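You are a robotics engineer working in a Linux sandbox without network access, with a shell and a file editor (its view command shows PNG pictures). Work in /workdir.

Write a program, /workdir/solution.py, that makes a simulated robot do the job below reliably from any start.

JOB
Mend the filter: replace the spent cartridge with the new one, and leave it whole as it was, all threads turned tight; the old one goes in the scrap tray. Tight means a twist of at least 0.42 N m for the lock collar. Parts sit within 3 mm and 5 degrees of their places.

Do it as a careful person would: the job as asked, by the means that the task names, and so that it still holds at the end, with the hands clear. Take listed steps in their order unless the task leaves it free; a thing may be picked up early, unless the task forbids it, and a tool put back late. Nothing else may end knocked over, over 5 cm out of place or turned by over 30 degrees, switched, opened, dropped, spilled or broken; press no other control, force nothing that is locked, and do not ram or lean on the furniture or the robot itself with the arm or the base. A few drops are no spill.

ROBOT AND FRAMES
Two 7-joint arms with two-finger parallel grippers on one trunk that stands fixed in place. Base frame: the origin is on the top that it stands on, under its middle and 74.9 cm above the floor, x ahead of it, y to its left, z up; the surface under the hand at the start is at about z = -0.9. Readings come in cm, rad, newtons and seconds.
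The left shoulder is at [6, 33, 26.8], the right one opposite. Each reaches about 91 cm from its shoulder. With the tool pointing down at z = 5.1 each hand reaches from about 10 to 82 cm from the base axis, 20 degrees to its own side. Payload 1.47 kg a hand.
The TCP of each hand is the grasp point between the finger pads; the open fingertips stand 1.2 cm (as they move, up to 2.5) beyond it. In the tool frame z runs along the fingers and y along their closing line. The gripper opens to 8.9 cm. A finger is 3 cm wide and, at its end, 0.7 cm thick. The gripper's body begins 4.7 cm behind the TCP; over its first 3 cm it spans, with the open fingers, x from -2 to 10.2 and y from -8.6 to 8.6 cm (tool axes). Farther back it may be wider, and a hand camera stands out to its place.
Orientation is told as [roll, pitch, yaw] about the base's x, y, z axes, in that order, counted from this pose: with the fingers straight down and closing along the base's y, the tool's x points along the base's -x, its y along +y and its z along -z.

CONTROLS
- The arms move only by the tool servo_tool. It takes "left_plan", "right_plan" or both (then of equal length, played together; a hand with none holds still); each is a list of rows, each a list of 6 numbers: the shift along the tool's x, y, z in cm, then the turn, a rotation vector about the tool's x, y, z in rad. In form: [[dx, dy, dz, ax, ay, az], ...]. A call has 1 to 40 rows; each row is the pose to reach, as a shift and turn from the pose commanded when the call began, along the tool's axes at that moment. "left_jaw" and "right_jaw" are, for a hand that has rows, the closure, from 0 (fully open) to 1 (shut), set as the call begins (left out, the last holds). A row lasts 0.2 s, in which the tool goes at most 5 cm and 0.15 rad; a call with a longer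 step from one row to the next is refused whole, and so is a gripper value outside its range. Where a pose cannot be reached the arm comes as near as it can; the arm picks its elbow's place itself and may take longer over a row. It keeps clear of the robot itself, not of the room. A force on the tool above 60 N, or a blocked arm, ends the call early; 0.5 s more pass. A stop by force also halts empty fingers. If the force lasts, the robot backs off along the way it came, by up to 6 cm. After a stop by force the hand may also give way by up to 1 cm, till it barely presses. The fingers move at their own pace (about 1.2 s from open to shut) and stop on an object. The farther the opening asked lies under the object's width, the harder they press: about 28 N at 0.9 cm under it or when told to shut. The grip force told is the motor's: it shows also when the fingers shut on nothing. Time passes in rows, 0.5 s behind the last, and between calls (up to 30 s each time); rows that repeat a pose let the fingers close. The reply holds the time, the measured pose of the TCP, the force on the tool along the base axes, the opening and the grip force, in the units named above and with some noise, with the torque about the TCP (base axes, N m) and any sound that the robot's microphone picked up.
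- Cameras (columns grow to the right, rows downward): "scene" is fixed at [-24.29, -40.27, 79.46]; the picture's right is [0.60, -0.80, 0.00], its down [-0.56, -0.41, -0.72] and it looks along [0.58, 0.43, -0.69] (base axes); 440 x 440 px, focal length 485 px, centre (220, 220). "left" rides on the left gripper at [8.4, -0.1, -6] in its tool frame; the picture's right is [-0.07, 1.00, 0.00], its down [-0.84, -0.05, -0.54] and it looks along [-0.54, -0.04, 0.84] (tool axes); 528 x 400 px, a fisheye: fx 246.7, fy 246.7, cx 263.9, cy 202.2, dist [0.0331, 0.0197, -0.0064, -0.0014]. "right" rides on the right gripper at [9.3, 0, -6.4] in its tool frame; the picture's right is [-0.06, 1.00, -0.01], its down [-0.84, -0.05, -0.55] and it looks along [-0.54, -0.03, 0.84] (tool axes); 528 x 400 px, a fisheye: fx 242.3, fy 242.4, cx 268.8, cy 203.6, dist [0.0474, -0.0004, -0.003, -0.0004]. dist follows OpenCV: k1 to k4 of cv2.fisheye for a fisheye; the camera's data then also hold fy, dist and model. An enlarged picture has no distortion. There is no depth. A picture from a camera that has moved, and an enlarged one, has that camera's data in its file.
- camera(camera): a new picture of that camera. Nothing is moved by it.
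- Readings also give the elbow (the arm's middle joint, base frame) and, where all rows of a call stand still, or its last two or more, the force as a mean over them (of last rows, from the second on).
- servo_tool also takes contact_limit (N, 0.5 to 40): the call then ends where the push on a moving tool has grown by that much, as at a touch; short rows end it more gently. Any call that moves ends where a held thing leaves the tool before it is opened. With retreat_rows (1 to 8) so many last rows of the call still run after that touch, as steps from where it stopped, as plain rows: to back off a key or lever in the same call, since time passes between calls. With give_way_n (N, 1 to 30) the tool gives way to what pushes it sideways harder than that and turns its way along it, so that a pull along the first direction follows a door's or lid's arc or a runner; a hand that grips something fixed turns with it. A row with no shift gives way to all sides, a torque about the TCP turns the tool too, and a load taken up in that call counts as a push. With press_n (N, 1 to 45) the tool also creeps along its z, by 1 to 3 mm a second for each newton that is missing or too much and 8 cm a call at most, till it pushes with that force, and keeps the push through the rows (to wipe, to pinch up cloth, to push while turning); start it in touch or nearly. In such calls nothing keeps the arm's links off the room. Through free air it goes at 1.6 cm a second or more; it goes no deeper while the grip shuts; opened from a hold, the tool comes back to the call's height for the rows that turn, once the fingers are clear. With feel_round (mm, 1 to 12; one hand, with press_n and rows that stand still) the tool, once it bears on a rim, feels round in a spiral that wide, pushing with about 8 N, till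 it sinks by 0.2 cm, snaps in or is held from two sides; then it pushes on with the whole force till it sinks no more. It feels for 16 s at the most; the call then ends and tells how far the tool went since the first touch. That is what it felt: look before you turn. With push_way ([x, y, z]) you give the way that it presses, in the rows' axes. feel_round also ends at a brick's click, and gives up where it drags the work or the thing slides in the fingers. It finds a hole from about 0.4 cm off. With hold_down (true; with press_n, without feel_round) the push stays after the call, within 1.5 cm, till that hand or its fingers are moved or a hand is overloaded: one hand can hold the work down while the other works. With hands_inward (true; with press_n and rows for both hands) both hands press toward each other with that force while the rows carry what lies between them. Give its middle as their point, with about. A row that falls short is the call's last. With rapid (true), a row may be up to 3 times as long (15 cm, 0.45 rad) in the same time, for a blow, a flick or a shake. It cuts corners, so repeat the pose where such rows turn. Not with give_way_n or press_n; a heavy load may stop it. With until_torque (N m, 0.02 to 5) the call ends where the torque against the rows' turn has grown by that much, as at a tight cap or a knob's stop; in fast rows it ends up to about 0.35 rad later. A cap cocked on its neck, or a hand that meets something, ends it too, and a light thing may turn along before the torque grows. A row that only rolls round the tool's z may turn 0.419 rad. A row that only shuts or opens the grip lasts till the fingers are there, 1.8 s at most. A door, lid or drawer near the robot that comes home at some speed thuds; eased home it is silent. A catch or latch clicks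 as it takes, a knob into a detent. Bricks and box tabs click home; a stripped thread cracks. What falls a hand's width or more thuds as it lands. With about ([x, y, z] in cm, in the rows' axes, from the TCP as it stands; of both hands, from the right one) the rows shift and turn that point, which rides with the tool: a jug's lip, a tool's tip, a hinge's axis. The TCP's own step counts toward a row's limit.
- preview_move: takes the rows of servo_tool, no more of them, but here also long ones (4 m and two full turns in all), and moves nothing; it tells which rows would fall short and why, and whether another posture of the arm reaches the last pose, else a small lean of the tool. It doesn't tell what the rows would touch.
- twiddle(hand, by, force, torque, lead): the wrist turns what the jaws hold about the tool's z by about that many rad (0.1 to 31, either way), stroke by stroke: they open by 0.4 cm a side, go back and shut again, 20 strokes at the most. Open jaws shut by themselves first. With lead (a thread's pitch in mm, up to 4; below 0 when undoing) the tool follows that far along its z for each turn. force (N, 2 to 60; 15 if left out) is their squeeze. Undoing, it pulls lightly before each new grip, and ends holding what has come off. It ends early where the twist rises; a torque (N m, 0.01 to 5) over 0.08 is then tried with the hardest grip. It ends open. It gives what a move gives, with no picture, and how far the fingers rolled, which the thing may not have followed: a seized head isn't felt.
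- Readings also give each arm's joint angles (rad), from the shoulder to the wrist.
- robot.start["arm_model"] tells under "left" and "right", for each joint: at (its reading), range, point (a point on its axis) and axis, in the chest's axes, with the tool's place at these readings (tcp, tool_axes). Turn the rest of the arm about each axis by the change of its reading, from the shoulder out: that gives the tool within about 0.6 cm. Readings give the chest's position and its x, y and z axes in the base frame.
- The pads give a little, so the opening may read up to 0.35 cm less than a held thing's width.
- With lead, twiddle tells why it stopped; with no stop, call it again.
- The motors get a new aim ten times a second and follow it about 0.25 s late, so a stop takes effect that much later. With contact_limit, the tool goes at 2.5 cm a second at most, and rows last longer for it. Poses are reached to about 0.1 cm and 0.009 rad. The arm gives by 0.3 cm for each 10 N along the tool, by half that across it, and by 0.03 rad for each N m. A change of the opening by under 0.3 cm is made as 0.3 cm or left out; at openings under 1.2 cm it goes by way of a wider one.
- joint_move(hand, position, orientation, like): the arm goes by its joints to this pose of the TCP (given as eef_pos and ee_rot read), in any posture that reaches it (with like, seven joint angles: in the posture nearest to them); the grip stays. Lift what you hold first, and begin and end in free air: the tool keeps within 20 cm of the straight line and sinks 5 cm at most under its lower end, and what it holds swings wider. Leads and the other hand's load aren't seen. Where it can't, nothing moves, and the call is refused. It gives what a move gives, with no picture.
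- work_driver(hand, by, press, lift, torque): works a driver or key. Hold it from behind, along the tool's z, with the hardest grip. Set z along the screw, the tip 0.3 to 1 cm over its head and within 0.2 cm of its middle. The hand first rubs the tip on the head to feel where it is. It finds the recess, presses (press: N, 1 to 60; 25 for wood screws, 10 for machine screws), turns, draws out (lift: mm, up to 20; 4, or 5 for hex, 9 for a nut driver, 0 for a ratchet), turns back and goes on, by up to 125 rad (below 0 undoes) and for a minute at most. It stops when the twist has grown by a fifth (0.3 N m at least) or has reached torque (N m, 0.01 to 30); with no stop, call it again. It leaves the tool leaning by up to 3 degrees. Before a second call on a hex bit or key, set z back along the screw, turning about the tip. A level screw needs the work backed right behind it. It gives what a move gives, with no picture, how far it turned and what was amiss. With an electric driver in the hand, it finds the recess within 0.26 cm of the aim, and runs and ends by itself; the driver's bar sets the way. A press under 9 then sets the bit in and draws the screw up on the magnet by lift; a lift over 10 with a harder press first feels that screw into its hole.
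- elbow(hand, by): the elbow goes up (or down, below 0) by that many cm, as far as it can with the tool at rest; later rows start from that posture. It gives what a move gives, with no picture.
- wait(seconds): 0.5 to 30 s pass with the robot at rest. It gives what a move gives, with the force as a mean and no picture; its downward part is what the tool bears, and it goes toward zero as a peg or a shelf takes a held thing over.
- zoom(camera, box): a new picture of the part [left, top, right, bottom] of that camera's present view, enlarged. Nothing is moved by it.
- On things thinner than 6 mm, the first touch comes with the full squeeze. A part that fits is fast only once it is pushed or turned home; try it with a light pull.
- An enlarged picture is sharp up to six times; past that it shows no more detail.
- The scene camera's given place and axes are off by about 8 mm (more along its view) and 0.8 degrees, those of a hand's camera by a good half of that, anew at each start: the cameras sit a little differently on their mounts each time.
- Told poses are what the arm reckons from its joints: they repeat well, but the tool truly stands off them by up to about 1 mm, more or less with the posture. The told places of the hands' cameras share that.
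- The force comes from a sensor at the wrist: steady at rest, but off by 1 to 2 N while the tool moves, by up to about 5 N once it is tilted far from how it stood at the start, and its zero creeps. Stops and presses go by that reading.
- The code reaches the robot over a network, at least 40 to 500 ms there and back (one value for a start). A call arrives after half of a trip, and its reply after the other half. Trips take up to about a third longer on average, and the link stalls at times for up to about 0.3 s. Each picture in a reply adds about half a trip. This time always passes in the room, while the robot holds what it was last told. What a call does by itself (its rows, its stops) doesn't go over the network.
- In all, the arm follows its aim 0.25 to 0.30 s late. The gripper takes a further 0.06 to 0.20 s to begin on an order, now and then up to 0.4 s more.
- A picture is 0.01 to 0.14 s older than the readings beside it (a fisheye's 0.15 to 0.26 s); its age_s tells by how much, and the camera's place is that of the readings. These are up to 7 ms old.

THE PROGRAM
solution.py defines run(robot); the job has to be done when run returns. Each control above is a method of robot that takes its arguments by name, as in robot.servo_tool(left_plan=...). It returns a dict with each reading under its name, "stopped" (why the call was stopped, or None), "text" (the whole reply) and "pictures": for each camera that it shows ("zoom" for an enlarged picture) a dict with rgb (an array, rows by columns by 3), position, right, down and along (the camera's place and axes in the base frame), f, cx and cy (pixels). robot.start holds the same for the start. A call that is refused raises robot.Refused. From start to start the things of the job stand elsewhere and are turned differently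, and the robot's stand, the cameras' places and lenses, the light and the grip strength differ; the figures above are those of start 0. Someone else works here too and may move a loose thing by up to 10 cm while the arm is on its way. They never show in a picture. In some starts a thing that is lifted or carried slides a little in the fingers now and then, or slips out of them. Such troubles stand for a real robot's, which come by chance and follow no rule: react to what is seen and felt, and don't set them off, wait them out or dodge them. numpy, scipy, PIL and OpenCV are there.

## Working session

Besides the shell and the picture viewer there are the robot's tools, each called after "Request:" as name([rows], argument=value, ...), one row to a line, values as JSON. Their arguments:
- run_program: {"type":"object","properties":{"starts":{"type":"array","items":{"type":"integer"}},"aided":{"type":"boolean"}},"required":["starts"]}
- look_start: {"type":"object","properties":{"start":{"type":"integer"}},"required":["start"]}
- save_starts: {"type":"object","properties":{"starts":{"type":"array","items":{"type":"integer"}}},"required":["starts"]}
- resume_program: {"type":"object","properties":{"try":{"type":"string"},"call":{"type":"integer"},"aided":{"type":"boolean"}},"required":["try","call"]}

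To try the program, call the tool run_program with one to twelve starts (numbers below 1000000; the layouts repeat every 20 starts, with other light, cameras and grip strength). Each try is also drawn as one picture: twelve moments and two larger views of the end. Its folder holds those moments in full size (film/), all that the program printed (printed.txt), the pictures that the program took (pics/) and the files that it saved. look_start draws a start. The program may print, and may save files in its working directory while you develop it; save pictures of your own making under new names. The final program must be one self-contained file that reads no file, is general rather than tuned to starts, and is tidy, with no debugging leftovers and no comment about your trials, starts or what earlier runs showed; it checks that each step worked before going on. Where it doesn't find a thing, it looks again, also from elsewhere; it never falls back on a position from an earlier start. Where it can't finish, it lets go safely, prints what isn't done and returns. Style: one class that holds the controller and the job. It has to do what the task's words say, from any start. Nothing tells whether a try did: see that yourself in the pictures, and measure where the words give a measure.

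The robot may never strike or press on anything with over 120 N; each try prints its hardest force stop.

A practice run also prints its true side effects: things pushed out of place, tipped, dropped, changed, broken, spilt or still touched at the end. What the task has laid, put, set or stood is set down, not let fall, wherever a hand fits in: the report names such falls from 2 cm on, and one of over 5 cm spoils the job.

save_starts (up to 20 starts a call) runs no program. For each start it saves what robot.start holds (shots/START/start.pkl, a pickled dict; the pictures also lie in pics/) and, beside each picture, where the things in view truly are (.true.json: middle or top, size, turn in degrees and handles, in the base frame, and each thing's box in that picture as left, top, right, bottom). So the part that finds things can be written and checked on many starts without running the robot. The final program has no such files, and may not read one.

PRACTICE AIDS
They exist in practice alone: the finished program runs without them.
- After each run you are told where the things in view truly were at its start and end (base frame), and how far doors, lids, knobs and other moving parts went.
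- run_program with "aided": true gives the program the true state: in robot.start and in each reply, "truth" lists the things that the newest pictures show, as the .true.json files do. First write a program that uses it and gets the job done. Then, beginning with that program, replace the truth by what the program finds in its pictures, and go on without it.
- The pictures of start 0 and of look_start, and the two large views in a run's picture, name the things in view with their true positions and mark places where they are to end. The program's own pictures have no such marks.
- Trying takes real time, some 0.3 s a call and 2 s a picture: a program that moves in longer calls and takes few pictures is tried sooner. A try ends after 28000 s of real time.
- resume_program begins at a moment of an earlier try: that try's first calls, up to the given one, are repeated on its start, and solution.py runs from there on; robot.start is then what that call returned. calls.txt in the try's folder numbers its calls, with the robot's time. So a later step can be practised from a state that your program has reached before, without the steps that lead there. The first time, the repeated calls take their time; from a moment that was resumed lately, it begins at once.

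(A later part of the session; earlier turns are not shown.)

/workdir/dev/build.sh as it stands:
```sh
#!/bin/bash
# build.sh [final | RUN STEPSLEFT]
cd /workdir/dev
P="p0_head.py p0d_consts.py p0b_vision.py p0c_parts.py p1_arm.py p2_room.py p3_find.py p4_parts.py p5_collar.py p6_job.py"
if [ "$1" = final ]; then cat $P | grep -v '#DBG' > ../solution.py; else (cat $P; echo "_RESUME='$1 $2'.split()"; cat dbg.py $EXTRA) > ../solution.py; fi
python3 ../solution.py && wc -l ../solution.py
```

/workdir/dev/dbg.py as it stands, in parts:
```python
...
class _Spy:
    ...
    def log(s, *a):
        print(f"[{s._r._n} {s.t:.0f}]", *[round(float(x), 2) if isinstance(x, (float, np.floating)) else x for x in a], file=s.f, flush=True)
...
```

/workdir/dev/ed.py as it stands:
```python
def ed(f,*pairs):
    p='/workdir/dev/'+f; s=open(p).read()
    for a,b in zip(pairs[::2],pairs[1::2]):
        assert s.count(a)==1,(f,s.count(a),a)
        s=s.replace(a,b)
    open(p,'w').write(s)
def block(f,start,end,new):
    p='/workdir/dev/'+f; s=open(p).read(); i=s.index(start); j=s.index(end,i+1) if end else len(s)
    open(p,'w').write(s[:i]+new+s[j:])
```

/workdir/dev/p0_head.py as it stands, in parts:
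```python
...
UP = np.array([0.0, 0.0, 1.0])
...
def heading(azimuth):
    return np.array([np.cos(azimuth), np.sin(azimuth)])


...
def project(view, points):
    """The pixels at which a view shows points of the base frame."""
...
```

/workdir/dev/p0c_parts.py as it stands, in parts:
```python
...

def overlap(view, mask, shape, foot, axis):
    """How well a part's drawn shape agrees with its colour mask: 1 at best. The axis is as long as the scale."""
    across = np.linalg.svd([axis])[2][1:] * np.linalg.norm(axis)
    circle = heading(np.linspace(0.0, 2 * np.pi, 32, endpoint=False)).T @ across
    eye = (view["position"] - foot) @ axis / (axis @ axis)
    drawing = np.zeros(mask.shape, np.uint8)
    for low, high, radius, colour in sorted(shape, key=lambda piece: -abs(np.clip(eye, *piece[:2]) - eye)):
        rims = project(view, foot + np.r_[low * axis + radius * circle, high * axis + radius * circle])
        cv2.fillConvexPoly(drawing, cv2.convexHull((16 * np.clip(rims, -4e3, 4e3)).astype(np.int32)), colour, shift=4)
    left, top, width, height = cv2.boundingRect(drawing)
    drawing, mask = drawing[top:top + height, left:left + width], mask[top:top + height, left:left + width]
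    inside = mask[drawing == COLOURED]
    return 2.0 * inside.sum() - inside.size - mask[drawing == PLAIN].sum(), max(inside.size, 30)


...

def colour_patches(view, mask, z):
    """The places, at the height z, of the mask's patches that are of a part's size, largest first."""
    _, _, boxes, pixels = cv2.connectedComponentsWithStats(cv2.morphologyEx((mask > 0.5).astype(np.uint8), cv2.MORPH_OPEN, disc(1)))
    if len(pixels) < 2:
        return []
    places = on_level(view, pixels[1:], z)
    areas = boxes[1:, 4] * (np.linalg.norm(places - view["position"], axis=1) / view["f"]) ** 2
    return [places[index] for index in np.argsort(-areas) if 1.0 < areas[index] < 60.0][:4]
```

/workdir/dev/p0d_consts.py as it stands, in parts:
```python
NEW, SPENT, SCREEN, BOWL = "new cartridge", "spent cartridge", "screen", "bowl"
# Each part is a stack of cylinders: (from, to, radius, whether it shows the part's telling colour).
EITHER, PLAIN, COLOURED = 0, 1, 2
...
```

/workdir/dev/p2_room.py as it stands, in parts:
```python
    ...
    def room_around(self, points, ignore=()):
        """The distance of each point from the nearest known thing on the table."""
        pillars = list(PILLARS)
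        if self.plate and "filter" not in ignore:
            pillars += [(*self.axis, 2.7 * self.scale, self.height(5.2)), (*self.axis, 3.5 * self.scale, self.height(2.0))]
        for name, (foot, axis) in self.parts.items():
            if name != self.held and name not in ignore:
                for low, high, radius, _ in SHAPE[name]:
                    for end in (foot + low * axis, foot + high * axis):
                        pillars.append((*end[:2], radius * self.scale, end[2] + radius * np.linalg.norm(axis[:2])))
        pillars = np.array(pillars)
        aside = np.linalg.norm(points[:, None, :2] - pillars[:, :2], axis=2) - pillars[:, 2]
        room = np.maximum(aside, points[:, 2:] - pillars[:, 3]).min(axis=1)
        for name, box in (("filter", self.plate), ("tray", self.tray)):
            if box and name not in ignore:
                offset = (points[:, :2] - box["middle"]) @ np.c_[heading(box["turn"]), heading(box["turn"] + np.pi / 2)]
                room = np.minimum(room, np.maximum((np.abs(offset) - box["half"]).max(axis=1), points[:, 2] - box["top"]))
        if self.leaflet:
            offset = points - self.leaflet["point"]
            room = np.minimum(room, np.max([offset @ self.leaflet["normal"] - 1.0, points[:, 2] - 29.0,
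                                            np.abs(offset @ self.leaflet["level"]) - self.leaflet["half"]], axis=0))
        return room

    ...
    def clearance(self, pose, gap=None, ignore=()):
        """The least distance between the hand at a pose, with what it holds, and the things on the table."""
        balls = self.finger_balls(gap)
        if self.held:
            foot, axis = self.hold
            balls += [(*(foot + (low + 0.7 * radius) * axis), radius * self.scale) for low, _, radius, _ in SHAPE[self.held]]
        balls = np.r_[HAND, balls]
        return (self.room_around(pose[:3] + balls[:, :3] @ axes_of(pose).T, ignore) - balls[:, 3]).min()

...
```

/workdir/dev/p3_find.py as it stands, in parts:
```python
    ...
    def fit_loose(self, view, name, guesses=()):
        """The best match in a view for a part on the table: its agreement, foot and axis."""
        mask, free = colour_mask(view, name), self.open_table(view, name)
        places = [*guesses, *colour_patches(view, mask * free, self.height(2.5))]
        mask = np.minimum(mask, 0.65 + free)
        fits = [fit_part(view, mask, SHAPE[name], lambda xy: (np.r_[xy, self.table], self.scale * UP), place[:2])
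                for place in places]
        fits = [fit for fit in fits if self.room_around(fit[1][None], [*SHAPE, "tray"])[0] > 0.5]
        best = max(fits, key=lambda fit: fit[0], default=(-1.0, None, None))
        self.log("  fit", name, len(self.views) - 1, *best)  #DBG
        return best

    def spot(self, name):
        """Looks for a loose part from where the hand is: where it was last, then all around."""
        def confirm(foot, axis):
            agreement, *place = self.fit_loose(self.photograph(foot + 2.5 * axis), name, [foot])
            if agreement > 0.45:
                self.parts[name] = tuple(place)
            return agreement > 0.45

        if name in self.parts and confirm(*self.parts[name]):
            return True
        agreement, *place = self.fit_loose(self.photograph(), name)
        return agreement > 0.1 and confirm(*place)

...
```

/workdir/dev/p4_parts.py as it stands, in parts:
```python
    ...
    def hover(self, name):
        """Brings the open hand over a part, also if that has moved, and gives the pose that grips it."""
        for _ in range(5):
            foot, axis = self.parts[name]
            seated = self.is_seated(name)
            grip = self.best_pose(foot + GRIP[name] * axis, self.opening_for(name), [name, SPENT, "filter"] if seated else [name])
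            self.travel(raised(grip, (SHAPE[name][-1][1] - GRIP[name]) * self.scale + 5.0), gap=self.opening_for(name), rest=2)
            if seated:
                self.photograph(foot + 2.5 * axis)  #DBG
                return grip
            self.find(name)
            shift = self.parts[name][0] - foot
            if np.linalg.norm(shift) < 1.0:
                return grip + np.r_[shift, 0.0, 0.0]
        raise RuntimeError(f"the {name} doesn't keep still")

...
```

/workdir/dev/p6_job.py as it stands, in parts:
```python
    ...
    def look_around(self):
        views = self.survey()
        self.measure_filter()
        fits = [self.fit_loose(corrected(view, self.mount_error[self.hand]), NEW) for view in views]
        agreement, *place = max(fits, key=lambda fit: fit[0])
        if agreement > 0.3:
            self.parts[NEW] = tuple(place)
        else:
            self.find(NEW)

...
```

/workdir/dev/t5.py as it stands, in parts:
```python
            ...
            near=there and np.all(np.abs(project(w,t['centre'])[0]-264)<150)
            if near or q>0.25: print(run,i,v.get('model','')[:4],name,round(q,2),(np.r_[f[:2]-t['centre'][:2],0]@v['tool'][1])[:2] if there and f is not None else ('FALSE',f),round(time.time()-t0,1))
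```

View /workdir/pics/m.png

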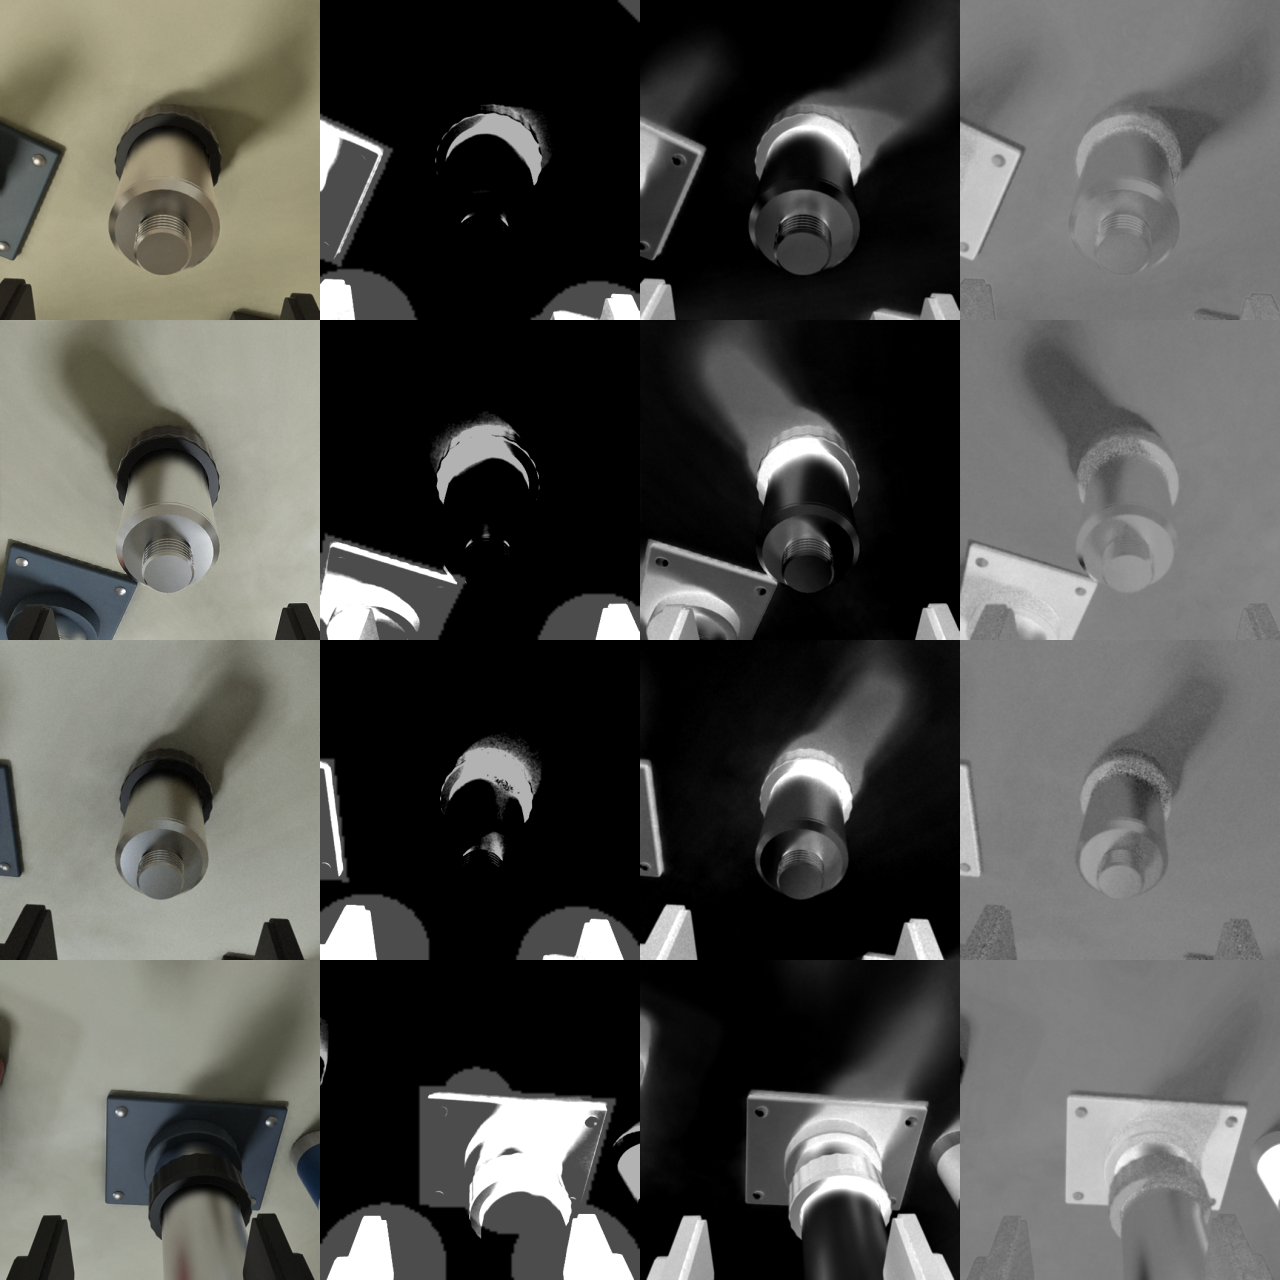

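```bash
cd /workdir; python3 - <<'E'
exec(open('/workdir/dev/ed.py').read())
block('p0d_consts.py','# Each part is','SEAT =','''# Each part is round. Its outline runs through corners (height, radius, colour), where the colour says
# whether the stretch up to that corner has the part's telling colour (1), hasn't (-1) or may have (0).
CARTRIDGE = np.array([(0.0, 0.0, 0), (0.05, 1.85, -1), (1.35, 1.83, -1), (5.0, 1.82, 1), (5.85, 1.85, -1), (6.1, 1.62, -1),
                      (6.2, 1.0, -1), (6.65, 1.02, 0), (8.6, 1.02, -1), (8.78, 0.85, -1), (8.8, 0.0, -1)])
SHAPE = {NEW: CARTRIDGE,
         SPENT: np.abs(CARTRIDGE),
         SCREEN: np.array([(0.0, 0.0, 0), (0.01, 1.1, 0), (0.02, 1.45, 1), (0.65, 1.43, 1), (2.2, 1.43, -1), (2.85, 1.45, 1),
                           (2.99, 1.33, 1), (3.0, 0.0, 1)]),
         BOWL: np.array([(0.0, 0.0, 0), (0.01, 2.95, 0), (1.95, 2.95, 0), (2.0, 2.25, 1), (2.5, 2.25, 1), (7.8, 2.25, -1),
                         (8.2, 2.25, -1), (8.68, 1.95, -1), (8.7, 0.95, -1), (10.1, 0.95, 0), (10.19, 0.85, -1), (10.2, 0.0, -1)])}
''')
block('p0c_parts.py','def overlap','def colour_patches','''def round_points(view, spots, feet, axes):
    """Spots (height, radius, angle from the camera's side) on a round part, for each of several feet and axes.

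    A part's axis is as long as the scale of the filter."""
    side = np.cross(axes, view["position"] - feet)
    side /= np.linalg.norm(side, axis=1, keepdims=True)
    frames = np.stack([axes, np.cross(side, axes), side * np.linalg.norm(axes[0])], axis=1)
    return feet[:, None] + np.c_[spots[:, 0], spots[:, 1:2] * heading(spots[:, 2]).T] @ frames


def visible_spots(view, shape, foot, axis):
    """The spots of a part that the camera sees: on its surface, with their colours, and on its edges, with their ways."""
    eye = view["position"] - foot
    eye = np.array([eye @ axis, np.linalg.norm(np.cross(eye, axis)), 0.0]) / (axis @ axis)
    surface, edges = [], []
    for start, end in zip(shape, shape[1:]):
        count = int(np.ceil(np.linalg.norm((end - start)[:2]) / 0.35))
        for height, radius, _ in np.linspace(start, end, 2 * count + 1)[1::2]:
            surface += [(height, radius, angle, end[2]) for angle in np.linspace(-3.0, 3.0, int(9 * radius) + 1)]
            if abs(end[1] - start[1]) < 0.05:
                grazing = np.arccos(min(radius / eye[1], 1.0))
                edges += [(height, radius, sign * grazing, 0.02, 0.0, 0.0) for sign in (1, -1)]
        edges += [(*end[:2], angle, 0.0, 0.0, 0.02) for angle in np.linspace(-3.0, 3.0, int(16 * end[1]))]

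    def seen(spots):
        points = np.c_[spots[:, 0], (spots[:, 1:2] + 0.04) * heading(spots[:, 2]).T]
        sight = points + np.geomspace(0.005, 0.6, 16)[:, None, None] * (eye - points)
        inside = np.linalg.norm(sight[..., 1:], axis=2) < np.interp(sight[..., 0], shape[:, 0], shape[:, 1])
        return spots[~inside.any(axis=0)]

    return seen(np.array(surface)), seen(np.array(edges))


def slopes(view, blur):
    """The gradients of the picture's three colours, across and down."""
    light = cv2.GaussianBlur(np.log(view["rgb"].astype(np.float32) + 20.0), (0, 0), blur)
    return [cv2.Sobel(light, -1, *way) * blur / 8.0 for way in ((1, 0), (0, 1))]


def agreement(view, mask, gradients, spots, feet, axes):
    """How well the picture agrees with a part at each of several places: in colour and in edges, each 1 at best."""
    def pixels(spots):
        return project(view, round_points(view, spots, feet, axes).reshape(-1, 3)).reshape(len(feet), -1, 2).astype(np.float32)

    surface, edges = spots
    coloured, plain = surface[:, 3] > 0, surface[:, 3] < 0
    colour = cv2.remap(mask, pixels(surface), None, cv2.INTER_LINEAR) @ (coloured / (coloured.sum() + 1) - plain / (plain.sum() + 1))
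    places = pixels(edges)
    ways = pixels(edges[:, :3] + edges[:, 3:]) - places
    ways /= np.linalg.norm(ways, axis=2, keepdims=True) + 1e-6
    right, down = (cv2.remap(gradient, places, None, cv2.INTER_LINEAR) for gradient in gradients)
    across = np.linalg.norm(right * ways[..., 1:] - down * ways[..., :1], axis=2)
    along = np.linalg.norm(right * ways[..., :1] + down * ways[..., 1:], axis=2)
    return colour, (np.maximum(across - 2.0 * along, 0.0) / (across + 0.04)).mean(axis=1)


def fit_part(view, mask, shape, place, start, spread):
    """Searches the values, round a start, that place() turns into feet and axes. Gives the best score, foot and axis."""
    chance = np.random.default_rng(0)
    values = start + np.r_[np.zeros((1, len(start))), chance.uniform(-1.0, 1.0, (100 * len(start), len(start)))] * spread
    pixel = np.linalg.norm(place(values)[0][0] - view["position"]) / view["f"]
    for blur, shrink in ((0.12, 0.25), (0.1, 0.12), (0.07, 0.06), (0.05, 0.03), (0.035, 0.015), (0.035, 0.0)):
        feet, axes = place(values)
        spots = visible_spots(view, shape, feet[0], axes[0])
        colour, edges = agreement(view, mask, slopes(view, max(blur / pixel, 0.7)), spots, feet, axes)
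        best = np.argsort(-edges - 0.5 * colour)[:10]
        values = np.r_[values[best], chance.normal(np.repeat(values[best], 5 * len(start), axis=0), shrink * np.array(spread))]
    fit_part.last = colour[best[0]], edges[best[0]]  #DBG
    return colour[best[0]] * edges[best[0]], feet[best[0]], axes[best[0]]


''')
block('p3_find.py','        mask = np.minimum(mask, 0.65 + free)','        fits = [fit for','''        mask = np.minimum(mask, 0.5 + free)

        def standing(values):
            return np.c_[values, np.full(len(values), self.table)], np.tile(self.scale * UP, (len(values), 1))

        fits = [fit_part(view, mask, SHAPE[name], standing, place[:2], [2.0, 2.0]) for place in places]
''')
ed('p2_room.py','''                for low, high, radius, _ in SHAPE[name]:
                    for end in (foot + low * axis, foot + high * axis):
                        pillars.append((*end[:2], radius * self.scale, end[2] + radius * np.linalg.norm(axis[:2])))
''','''                for height, radius, _ in SHAPE[name]:
                    x, y, z = foot + height * axis
                    pillars.append((x, y, radius * self.scale, z + radius * np.linalg.norm(axis[:2])))
''','''[(*(foot + (low + 0.7 * radius) * axis), radius * self.scale) for low, _, radius, _ in SHAPE[self.held]]''','''[(*(foot + (height + 0.7 * radius) * axis), radius * self.scale) for height, radius, _ in SHAPE[self.held]]''')
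s=open('/workdir/dev/p4_parts.py').read().replace('SHAPE[name][-1][1]','SHAPE[name][-1, 0]'); open('/workdir/dev/p4_parts.py','w').write(s)
ed('t5.py','q>0.25','q>0.05','round(time.time()-t0,1))','round(time.time()-t0,1),np.array(fit_part.last))')
E
python3 dev/t5.py 016_start40 016_start41 016_start45 016_start42
```

```text
016_start40 9  new cartridge 0.21 [-0.    0.03] 0.2 [0.48 0.45]
016_start40 10  new cartridge 0.2 [0.02 0.01] 0.2 [0.47 0.43]
016_start40 16  new cartridge 0.22 [0.12 0.05] 0.2 [0.45 0.49]
016_start40 23  bowl 0.24 [0.06 0.07] 0.2 [0.62 0.39]
016_start40 24  new cartridge 0.23 [0.02 0.02] 0.2 [0.67 0.35]
016_start40 24  bowl 0.18 [0.01 0.14] 0.4 [0.19 0.09]
016_start40 30  screen 0.41 [0.07 0.05] 0.2 [0.73 0.57]
016_start40 41  new cartridge 0.28 [0.02 0.09] 0.2 [0.65 0.42]
016_start40 49  screen 0.39 [0.1  0.05] 0.2 [0.71 0.55]
016_start40 56  bowl 0.18 [-0.01  0.13] 0.3 [0.18 0.09]
016_start40 57  bowl 0.24 [0.01 0.08] 0.2 [0.63 0.39]
016_start40 61 fish bowl 0.29 [-0.05 -0.08] 0.3 [0.12 0.15]
016_start40 64 fish bowl 0.24 [-0.15 -0.03] 0.4 [0.22 0.07]
016_start41 11  new cartridge 0.25 [-0.1   0.04] 0.2 [0.8  0.31]
016_start41 12  new cartridge 0.31 [-0.12  0.01] 0.2 [0.61 0.52]
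016_start41 14  new cartridge 0.31 [-0.07 -0.01] 0.2 [0.59 0.52]
016_start41 15  new cartridge 0.05 [-0.07  0.01] 0.2 [0.44 0.12]
016_start45 9  new cartridge 0.29 [-0.03  0.12] 0.2 [0.67 0.42]
016_start45 16  bowl 0.22 [0.05 0.09] 0.3 [0.64 0.35]
016_start45 23  screen 0.4 [0.09 0.01] 0.2 [0.7  0.58]
016_start45 34  new cartridge 0.25 [-0.06  0.07] 0.2 [0.61 0.41]
016_start45 42  screen 0.42 [ 0.08 -0.01] 0.2 [0.7 0.6]
016_start45 49  bowl 0.11 [ 0.14 -0.17] 0.3 [0.18 0.05]
016_start45 50  bowl 0.25 [-0.04  0.05] 0.2 [0.63 0.4 ]
016_start45 55 fish bowl 0.32 [ 0.01 -0.11] 0.2 [0.69 0.46]
016_start45 56  bowl 0.38 [-0.04  0.01] 0.2 [0.81 0.47]
016_start45 57  bowl 0.38 [0.   0.07] 0.2 [0.86 0.44]
016_start42 9  new cartridge 0.24 [-0.09  0.09] 0.2 [0.56 0.42]
016_start42 10  new cartridge 0.24 [-0.09  0.13] 0.1 [0.55 0.43]
016_start42 16  new cartridge 0.24 [-0.06 -0.  ] 0.2 [0.57 0.41]
016_start42 23  bowl 0.26 [-0.04  0.21] 0.2 [0.7  0.37]
016_start42 24  screen 0.05 ('FALSE', array([15.87, -6.32, -0.83])) 0.2 [0.31 0.18]
016_start42 24  bowl 0.06 [0.07 0.19] 0.5 [0.02 0.13]
016_start42 30  screen 0.4 [0.02 0.07] 0.2 [0.72 0.55]
016_start42 41  new cartridge 0.38 [-0.04  0.07] 0.2 [0.81 0.47]
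016_start42 49  screen -1.0 ('FALSE', None) 0.2 [0.15 0.04]
016_start42 50 fish screen -1.0 ('FALSE', None) 0.1 [0.15 0.04]
016_start42 51  screen 0.24 [ 0.05 -0.26] 0.2 [0.61 0.39]
016_start42 52  screen 0.46 [-0.29  0.  ] 0.2 [0.83 0.56]
016_start42 53  screen 0.45 [-0.37  0.01] 0.2 [0.82 0.55]
016_start42 54  screen 0.46 [-0.28 -0.01] 0.2 [0.81 0.57]
016_start42 55  screen 0.47 [-0.29 -0.01] 0.2 [0.82 0.57]
016_start42 56  screen 0.46 [-0.3   0.01] 0.2 [0.82 0.57]
```

```bash
cd /workdir; sed -i 's/agreement > 0.45/score > LIKELY/; s/agreement > 0.1 /score > 0.03 /; s/agreement, \*place/score, *place/; s/its agreement, foot/its score, foot/; s/agreement > 0.3/score > LIKELY/' dev/p3_find.py dev/p6_job.py; sed -i 's/^SEAT = /LIKELY = 0.12\nSEAT = /' dev/p0d_consts.py; grep -n "agreement" dev/p[1-6]*.py; dev/build.sh
```

```text
1002 ../solution.py
```

Request:
run_program(starts=[41,42,43,44,46,47,48,49,50,51], aided=true)

```text
start 41: the program ran to its end; ended at 793 s after 422 calls; force stops 0; side effects: none; picture: runs/017_start41/film.png
truly, at the start (base frame, cm): new cartridge middle [25.8, -5.4, 3.7], turned 171.0 degrees; filter bowl middle [24.1, 2.9, 9.2], turned -84.0 degrees; lock collar middle [24.1, 2.9, 4.3], turned -84.0 degrees; scrap top [25.6, 22.2, 0.0], turned -104.0 degrees; scrap tray middle [25.6, 22.2, 1.1], turned -104.0 degrees; leaflet middle [50.4, 3.7, 12.6], turned -97.0 degrees
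truly, at the end (base frame, cm): new cartridge middle [24.1, 2.9, 7.4], turned 172.0 degrees; filter bowl middle [24.2, 2.9, 9.2], turned -84.0 degrees; lock collar middle [24.1, 2.9, 4.3], turned -53.0 degrees; spent cartridge middle [25.7, 22.1, 4.1], turned -86.0 degrees; scrap top [25.6, 22.2, 0.0], turned -104.0 degrees; leaflet middle [50.4, 3.7, 12.6], turned -97.0 degrees; scrap tray middle [25.6, 22.2, 1.1], turned -104.0 degrees

start 42: the program ran to its end; ended at 29 s after 18 calls; force stops 0; side effects: none; picture: runs/017_start42/film.png
truly, at the start (base frame, cm): new cartridge middle [26.8, -25.0, 3.3], turned 132.0 degrees; filter bowl middle [22.9, -4.0, 8.7], turned -85.0 degrees; lock collar middle [22.9, -4.0, 3.9], turned -85.0 degrees; scrap top [12.7, 6.8, -0.4], turned -87.0 degrees; leaflet middle [53.4, -10.4, 12.3], turned -103.0 degrees
truly, at the end (base frame, cm): new cartridge middle [26.8, -25.0, 3.3], turned 132.0 degrees; filter bowl middle [22.9, -4.0, 8.7], turned -85.0 degrees; lock collar middle [22.9, -4.0, 3.9], turned -85.0 degrees; scrap top [12.7, 6.8, -0.4], turned -87.0 degrees; leaflet middle [53.4, -10.4, 12.3], turned -103.0 degrees
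Stopped: the filter wasn't found. Not done: find the filter and the new cartridge; make room round the filter; unscrew the lock collar; take the bowl off; take the screen off; put the spent cartridge in the scrap tray; put the new cartridge in; put the screen back; put the bowl back; screw the lock collar tight.

start 43: the program ran to its end; ended at 564 s after 293 calls; force stops 0; side effects: none; picture: runs/017_start43/film.png
truly, at the start (base frame, cm): new cartridge middle [34.9, -2.4, 4.1], turned 44.0 degrees; filter bowl middle [35.4, -11.5, 10.2], turned -80.0 degrees; lock collar middle [35.4, -11.5, 4.8], turned -80.0 degrees; scrap top [26.8, 11.4, -0.1], turned -106.0 degrees; scrap tray middle [26.8, 11.4, 1.0], turned -106.0 degrees; leaflet middle [66.2, -5.9, 12.9], turned -63.0 degrees
truly, at the end (base frame, cm): new cartridge middle [35.4, -11.4, 8.3], turned 42.0 degrees; filter bowl middle [35.4, -11.4, 10.2], turned -89.0 degrees; lock collar middle [35.4, -11.5, 4.8], turned -58.0 degrees; spent cartridge middle [27.2, 11.5, 4.5], turned -78.0 degrees; scrap top [26.8, 11.4, -0.1], turned -106.0 degrees; leaflet middle [66.2, -5.9, 12.9], turned -63.0 degrees; scrap tray middle [26.8, 11.4, 1.0], turned -106.0 degrees

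start 44: the program ran to its end; ended at 68 s after 47 calls; force stops 0; side effects: none; picture: runs/017_start44/film.png
truly, at the start (base frame, cm): new cartridge middle [30.1, -12.3, 4.1], turned 24.0 degrees; filter bowl middle [28.6, -1.1, 10.2], turned -98.0 degrees; lock collar middle [28.6, -1.1, 4.8], turned -98.0 degrees; scrap top [27.3, 19.9, 0.0], turned -55.0 degrees; scrap tray middle [27.3, 19.9, 1.0], turned -55.0 degrees; leaflet middle [49.2, -15.4, 13.2], turned -110.0 degrees
truly, at the end (base frame, cm): new cartridge middle [15.0, -10.0, 4.1], turned 34.0 degrees; filter bowl middle [28.6, -1.1, 10.2], turned -98.0 degrees; lock collar middle [28.6, -1.1, 4.8], turned -98.0 degrees; scrap top [27.3, 19.9, 0.0], turned -55.0 degrees; leaflet middle [49.2, -15.4, 13.2], turned -110.0 degrees; scrap tray middle [27.3, 19.9, 1.0], turned -55.0 degrees
Stopped: there is no room to turn the collar. Not done: unscrew the lock collar; take the bowl off; take the screen off; put the spent cartridge in the scrap tray; put the new cartridge in; put the screen back; put the bowl back; screw the lock collar tight.

start 46: the program ran to its end; ended at 653 s after 368 calls; force stops 0; side effects: none; picture: runs/017_start46/film.png
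truly, at the start (base frame, cm): new cartridge middle [19.1, -5.2, 3.2], turned -146.0 degrees; filter bowl middle [29.4, 10.0, 8.8], turned -87.0 degrees; lock collar middle [29.4, 10.0, 3.9], turned -87.0 degrees; scrap top [29.0, 32.7, -0.6], turned -85.0 degrees; scrap tray middle [29.0, 32.7, 0.6], turned -85.0 degrees
truly, at the end (base frame, cm): new cartridge middle [29.4, 10.0, 7.0], turned -149.0 degrees; filter bowl middle [29.5, 10.1, 8.8], turned -88.0 degrees; lock collar middle [29.4, 10.0, 3.9], turned -78.0 degrees; spent cartridge middle [29.1, 32.7, 3.6], turned -87.0 degrees; scrap top [29.0, 32.8, -0.6], turned -85.0 degrees; leaflet middle [59.6, 11.6, 12.0], turned -76.0 degrees; scrap tray middle [29.0, 32.8, 0.6], turned -85.0 degrees

start 47: the program ran to its end; ended at 749 s after 407 calls; force stops 0; side effects: none; picture: runs/017_start47/film.png
truly, at the start (base frame, cm): new cartridge middle [28.4, -0.7, 3.4], turned 67.0 degrees; filter bowl middle [20.7, 5.5, 9.0], turned -92.0 degrees; lock collar middle [20.7, 5.5, 4.1], turned -92.0 degrees; scrap top [26.1, 22.4, -0.3], turned -52.0 degrees; leaflet middle [49.2, -5.8, 11.5], turned -88.0 degrees; scrap tray middle [26.1, 22.4, 0.8], turned -52.0 degrees
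truly, at the end (base frame, cm): new cartridge middle [20.7, 5.5, 7.2], turned 76.0 degrees; filter bowl middle [20.7, 5.5, 9.0], turned -92.0 degrees; lock collar middle [20.7, 5.5, 4.1], turned -75.0 degrees; spent cartridge middle [26.1, 22.4, 3.8], turned -90.0 degrees; scrap top [26.1, 22.4, -0.3], turned -52.0 degrees; leaflet middle [49.2, -5.8, 11.5], turned -88.0 degrees; scrap tray middle [26.1, 22.4, 0.8], turned -52.0 degrees

start 48: the program ran to its end; ended at 687 s after 349 calls; force stops 0; side effects: none; picture: runs/017_start48/film.png
truly, at the start (base frame, cm): new cartridge middle [39.5, -7.2, 3.6], turned 115.0 degrees; filter bowl middle [27.3, 13.2, 9.2], turned -79.0 degrees; lock collar middle [27.3, 13.2, 4.2], turned -79.0 degrees; scrap top [23.6, 32.7, -0.2], turned -97.0 degrees; leaflet middle [60.8, 8.3, 13.0], turned -70.0 degrees; scrap tray middle [23.6, 32.7, 0.9], turned -97.0 degrees
truly, at the end (base frame, cm): new cartridge middle [27.3, 13.2, 7.4], turned 117.0 degrees; filter bowl middle [27.3, 13.3, 9.2], turned -79.0 degrees; lock collar middle [27.3, 13.2, 4.2], turned -13.0 degrees; spent cartridge middle [23.6, 32.7, 4.0], turned -95.0 degrees; scrap top [23.6, 32.7, -0.2], turned -97.0 degrees; leaflet middle [60.8, 8.3, 13.0], turned -70.0 degrees; scrap tray middle [23.6, 32.7, 0.9], turned -97.0 degrees

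start 49: the program ran to its end; ended at 656 s after 392 calls; force stops 0; side effects: none; picture: runs/017_start49/film.png
truly, at the start (base frame, cm): new cartridge middle [33.3, -17.9, 3.9], turned -5.0 degrees; filter bowl middle [30.8, -8.4, 10.1], turned -94.0 degrees; lock collar middle [30.8, -8.4, 4.7], turned -94.0 degrees; scrap top [28.9, 8.7, -0.3], turned -70.0 degrees; leaflet middle [56.9, -20.2, 12.8], turned -96.0 degrees; scrap tray middle [28.9, 8.7, 0.7], turned -70.0 degrees
truly, at the end (base frame, cm): new cartridge middle [30.8, -8.4, 8.1], turned 2.0 degrees; filter bowl middle [30.8, -8.4, 10.1], turned -94.0 degrees; lock collar middle [30.8, -8.4, 4.7], turned -37.0 degrees; spent cartridge middle [29.0, 8.7, 4.3], turned -94.0 degrees; scrap top [28.9, 8.7, -0.3], turned -70.0 degrees; leaflet middle [56.9, -20.2, 12.8], turned -96.0 degrees; scrap tray middle [28.9, 8.7, 0.7], turned -70.0 degrees

start 50: the program ran to its end; ended at 533 s after 290 calls; force stops 0; side effects: none; picture: runs/017_start50/film.png
truly, at the start (base frame, cm): new cartridge middle [37.8, -8.8, 4.6], turned 23.0 degrees; filter bowl middle [31.0, -3.3, 10.9], turned -94.0 degrees; lock collar middle [31.0, -3.3, 5.3], turned -94.0 degrees; scrap top [35.1, 24.6, 0.2], turned -62.0 degrees; scrap tray middle [35.1, 24.6, 1.4], turned -62.0 degrees; leaflet middle [62.1, -15.4, 13.5], turned -91.0 degrees
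truly, at the end (base frame, cm): new cartridge middle [31.0, -3.3, 8.8], turned 26.0 degrees; filter bowl middle [31.0, -3.3, 10.9], turned -94.0 degrees; lock collar middle [31.0, -3.3, 5.3], turned -3.0 degrees; spent cartridge middle [35.2, 24.6, 5.0], turned -103.0 degrees; scrap top [35.1, 24.6, 0.2], turned -62.0 degrees; leaflet middle [62.1, -15.4, 13.5], turned -91.0 degrees; scrap tray middle [35.1, 24.6, 1.4], turned -62.0 degrees

start 51: the program ran to its end; ended at 754 s after 395 calls; force stops 0; side effects: none; picture: runs/017_start51/film.png
truly, at the start (base frame, cm): new cartridge middle [39.1, -3.8, 4.5], turned -116.0 degrees; filter bowl middle [29.2, 8.4, 10.5], turned -83.0 degrees; lock collar middle [29.2, 8.4, 5.2], turned -83.0 degrees; scrap top [27.2, 33.2, 0.3], turned -82.0 degrees; leaflet middle [56.4, 15.4, 12.9], turned -84.0 degrees; scrap tray middle [27.2, 33.2, 1.4], turned -82.0 degrees
truly, at the end (base frame, cm): new cartridge middle [29.2, 8.4, 8.6], turned -37.0 degrees; filter bowl middle [29.2, 8.4, 10.5], turned -83.0 degrees; lock collar middle [29.2, 8.4, 5.2], turned -60.0 degrees; spent cartridge middle [27.3, 33.2, 4.8], turned -81.0 degrees; scrap top [27.2, 33.2, 0.3], turned -82.0 degrees; leaflet middle [56.4, 15.4, 12.9], turned -84.0 degrees; scrap tray middle [27.2, 33.2, 1.4], turned -82.0 degrees
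```

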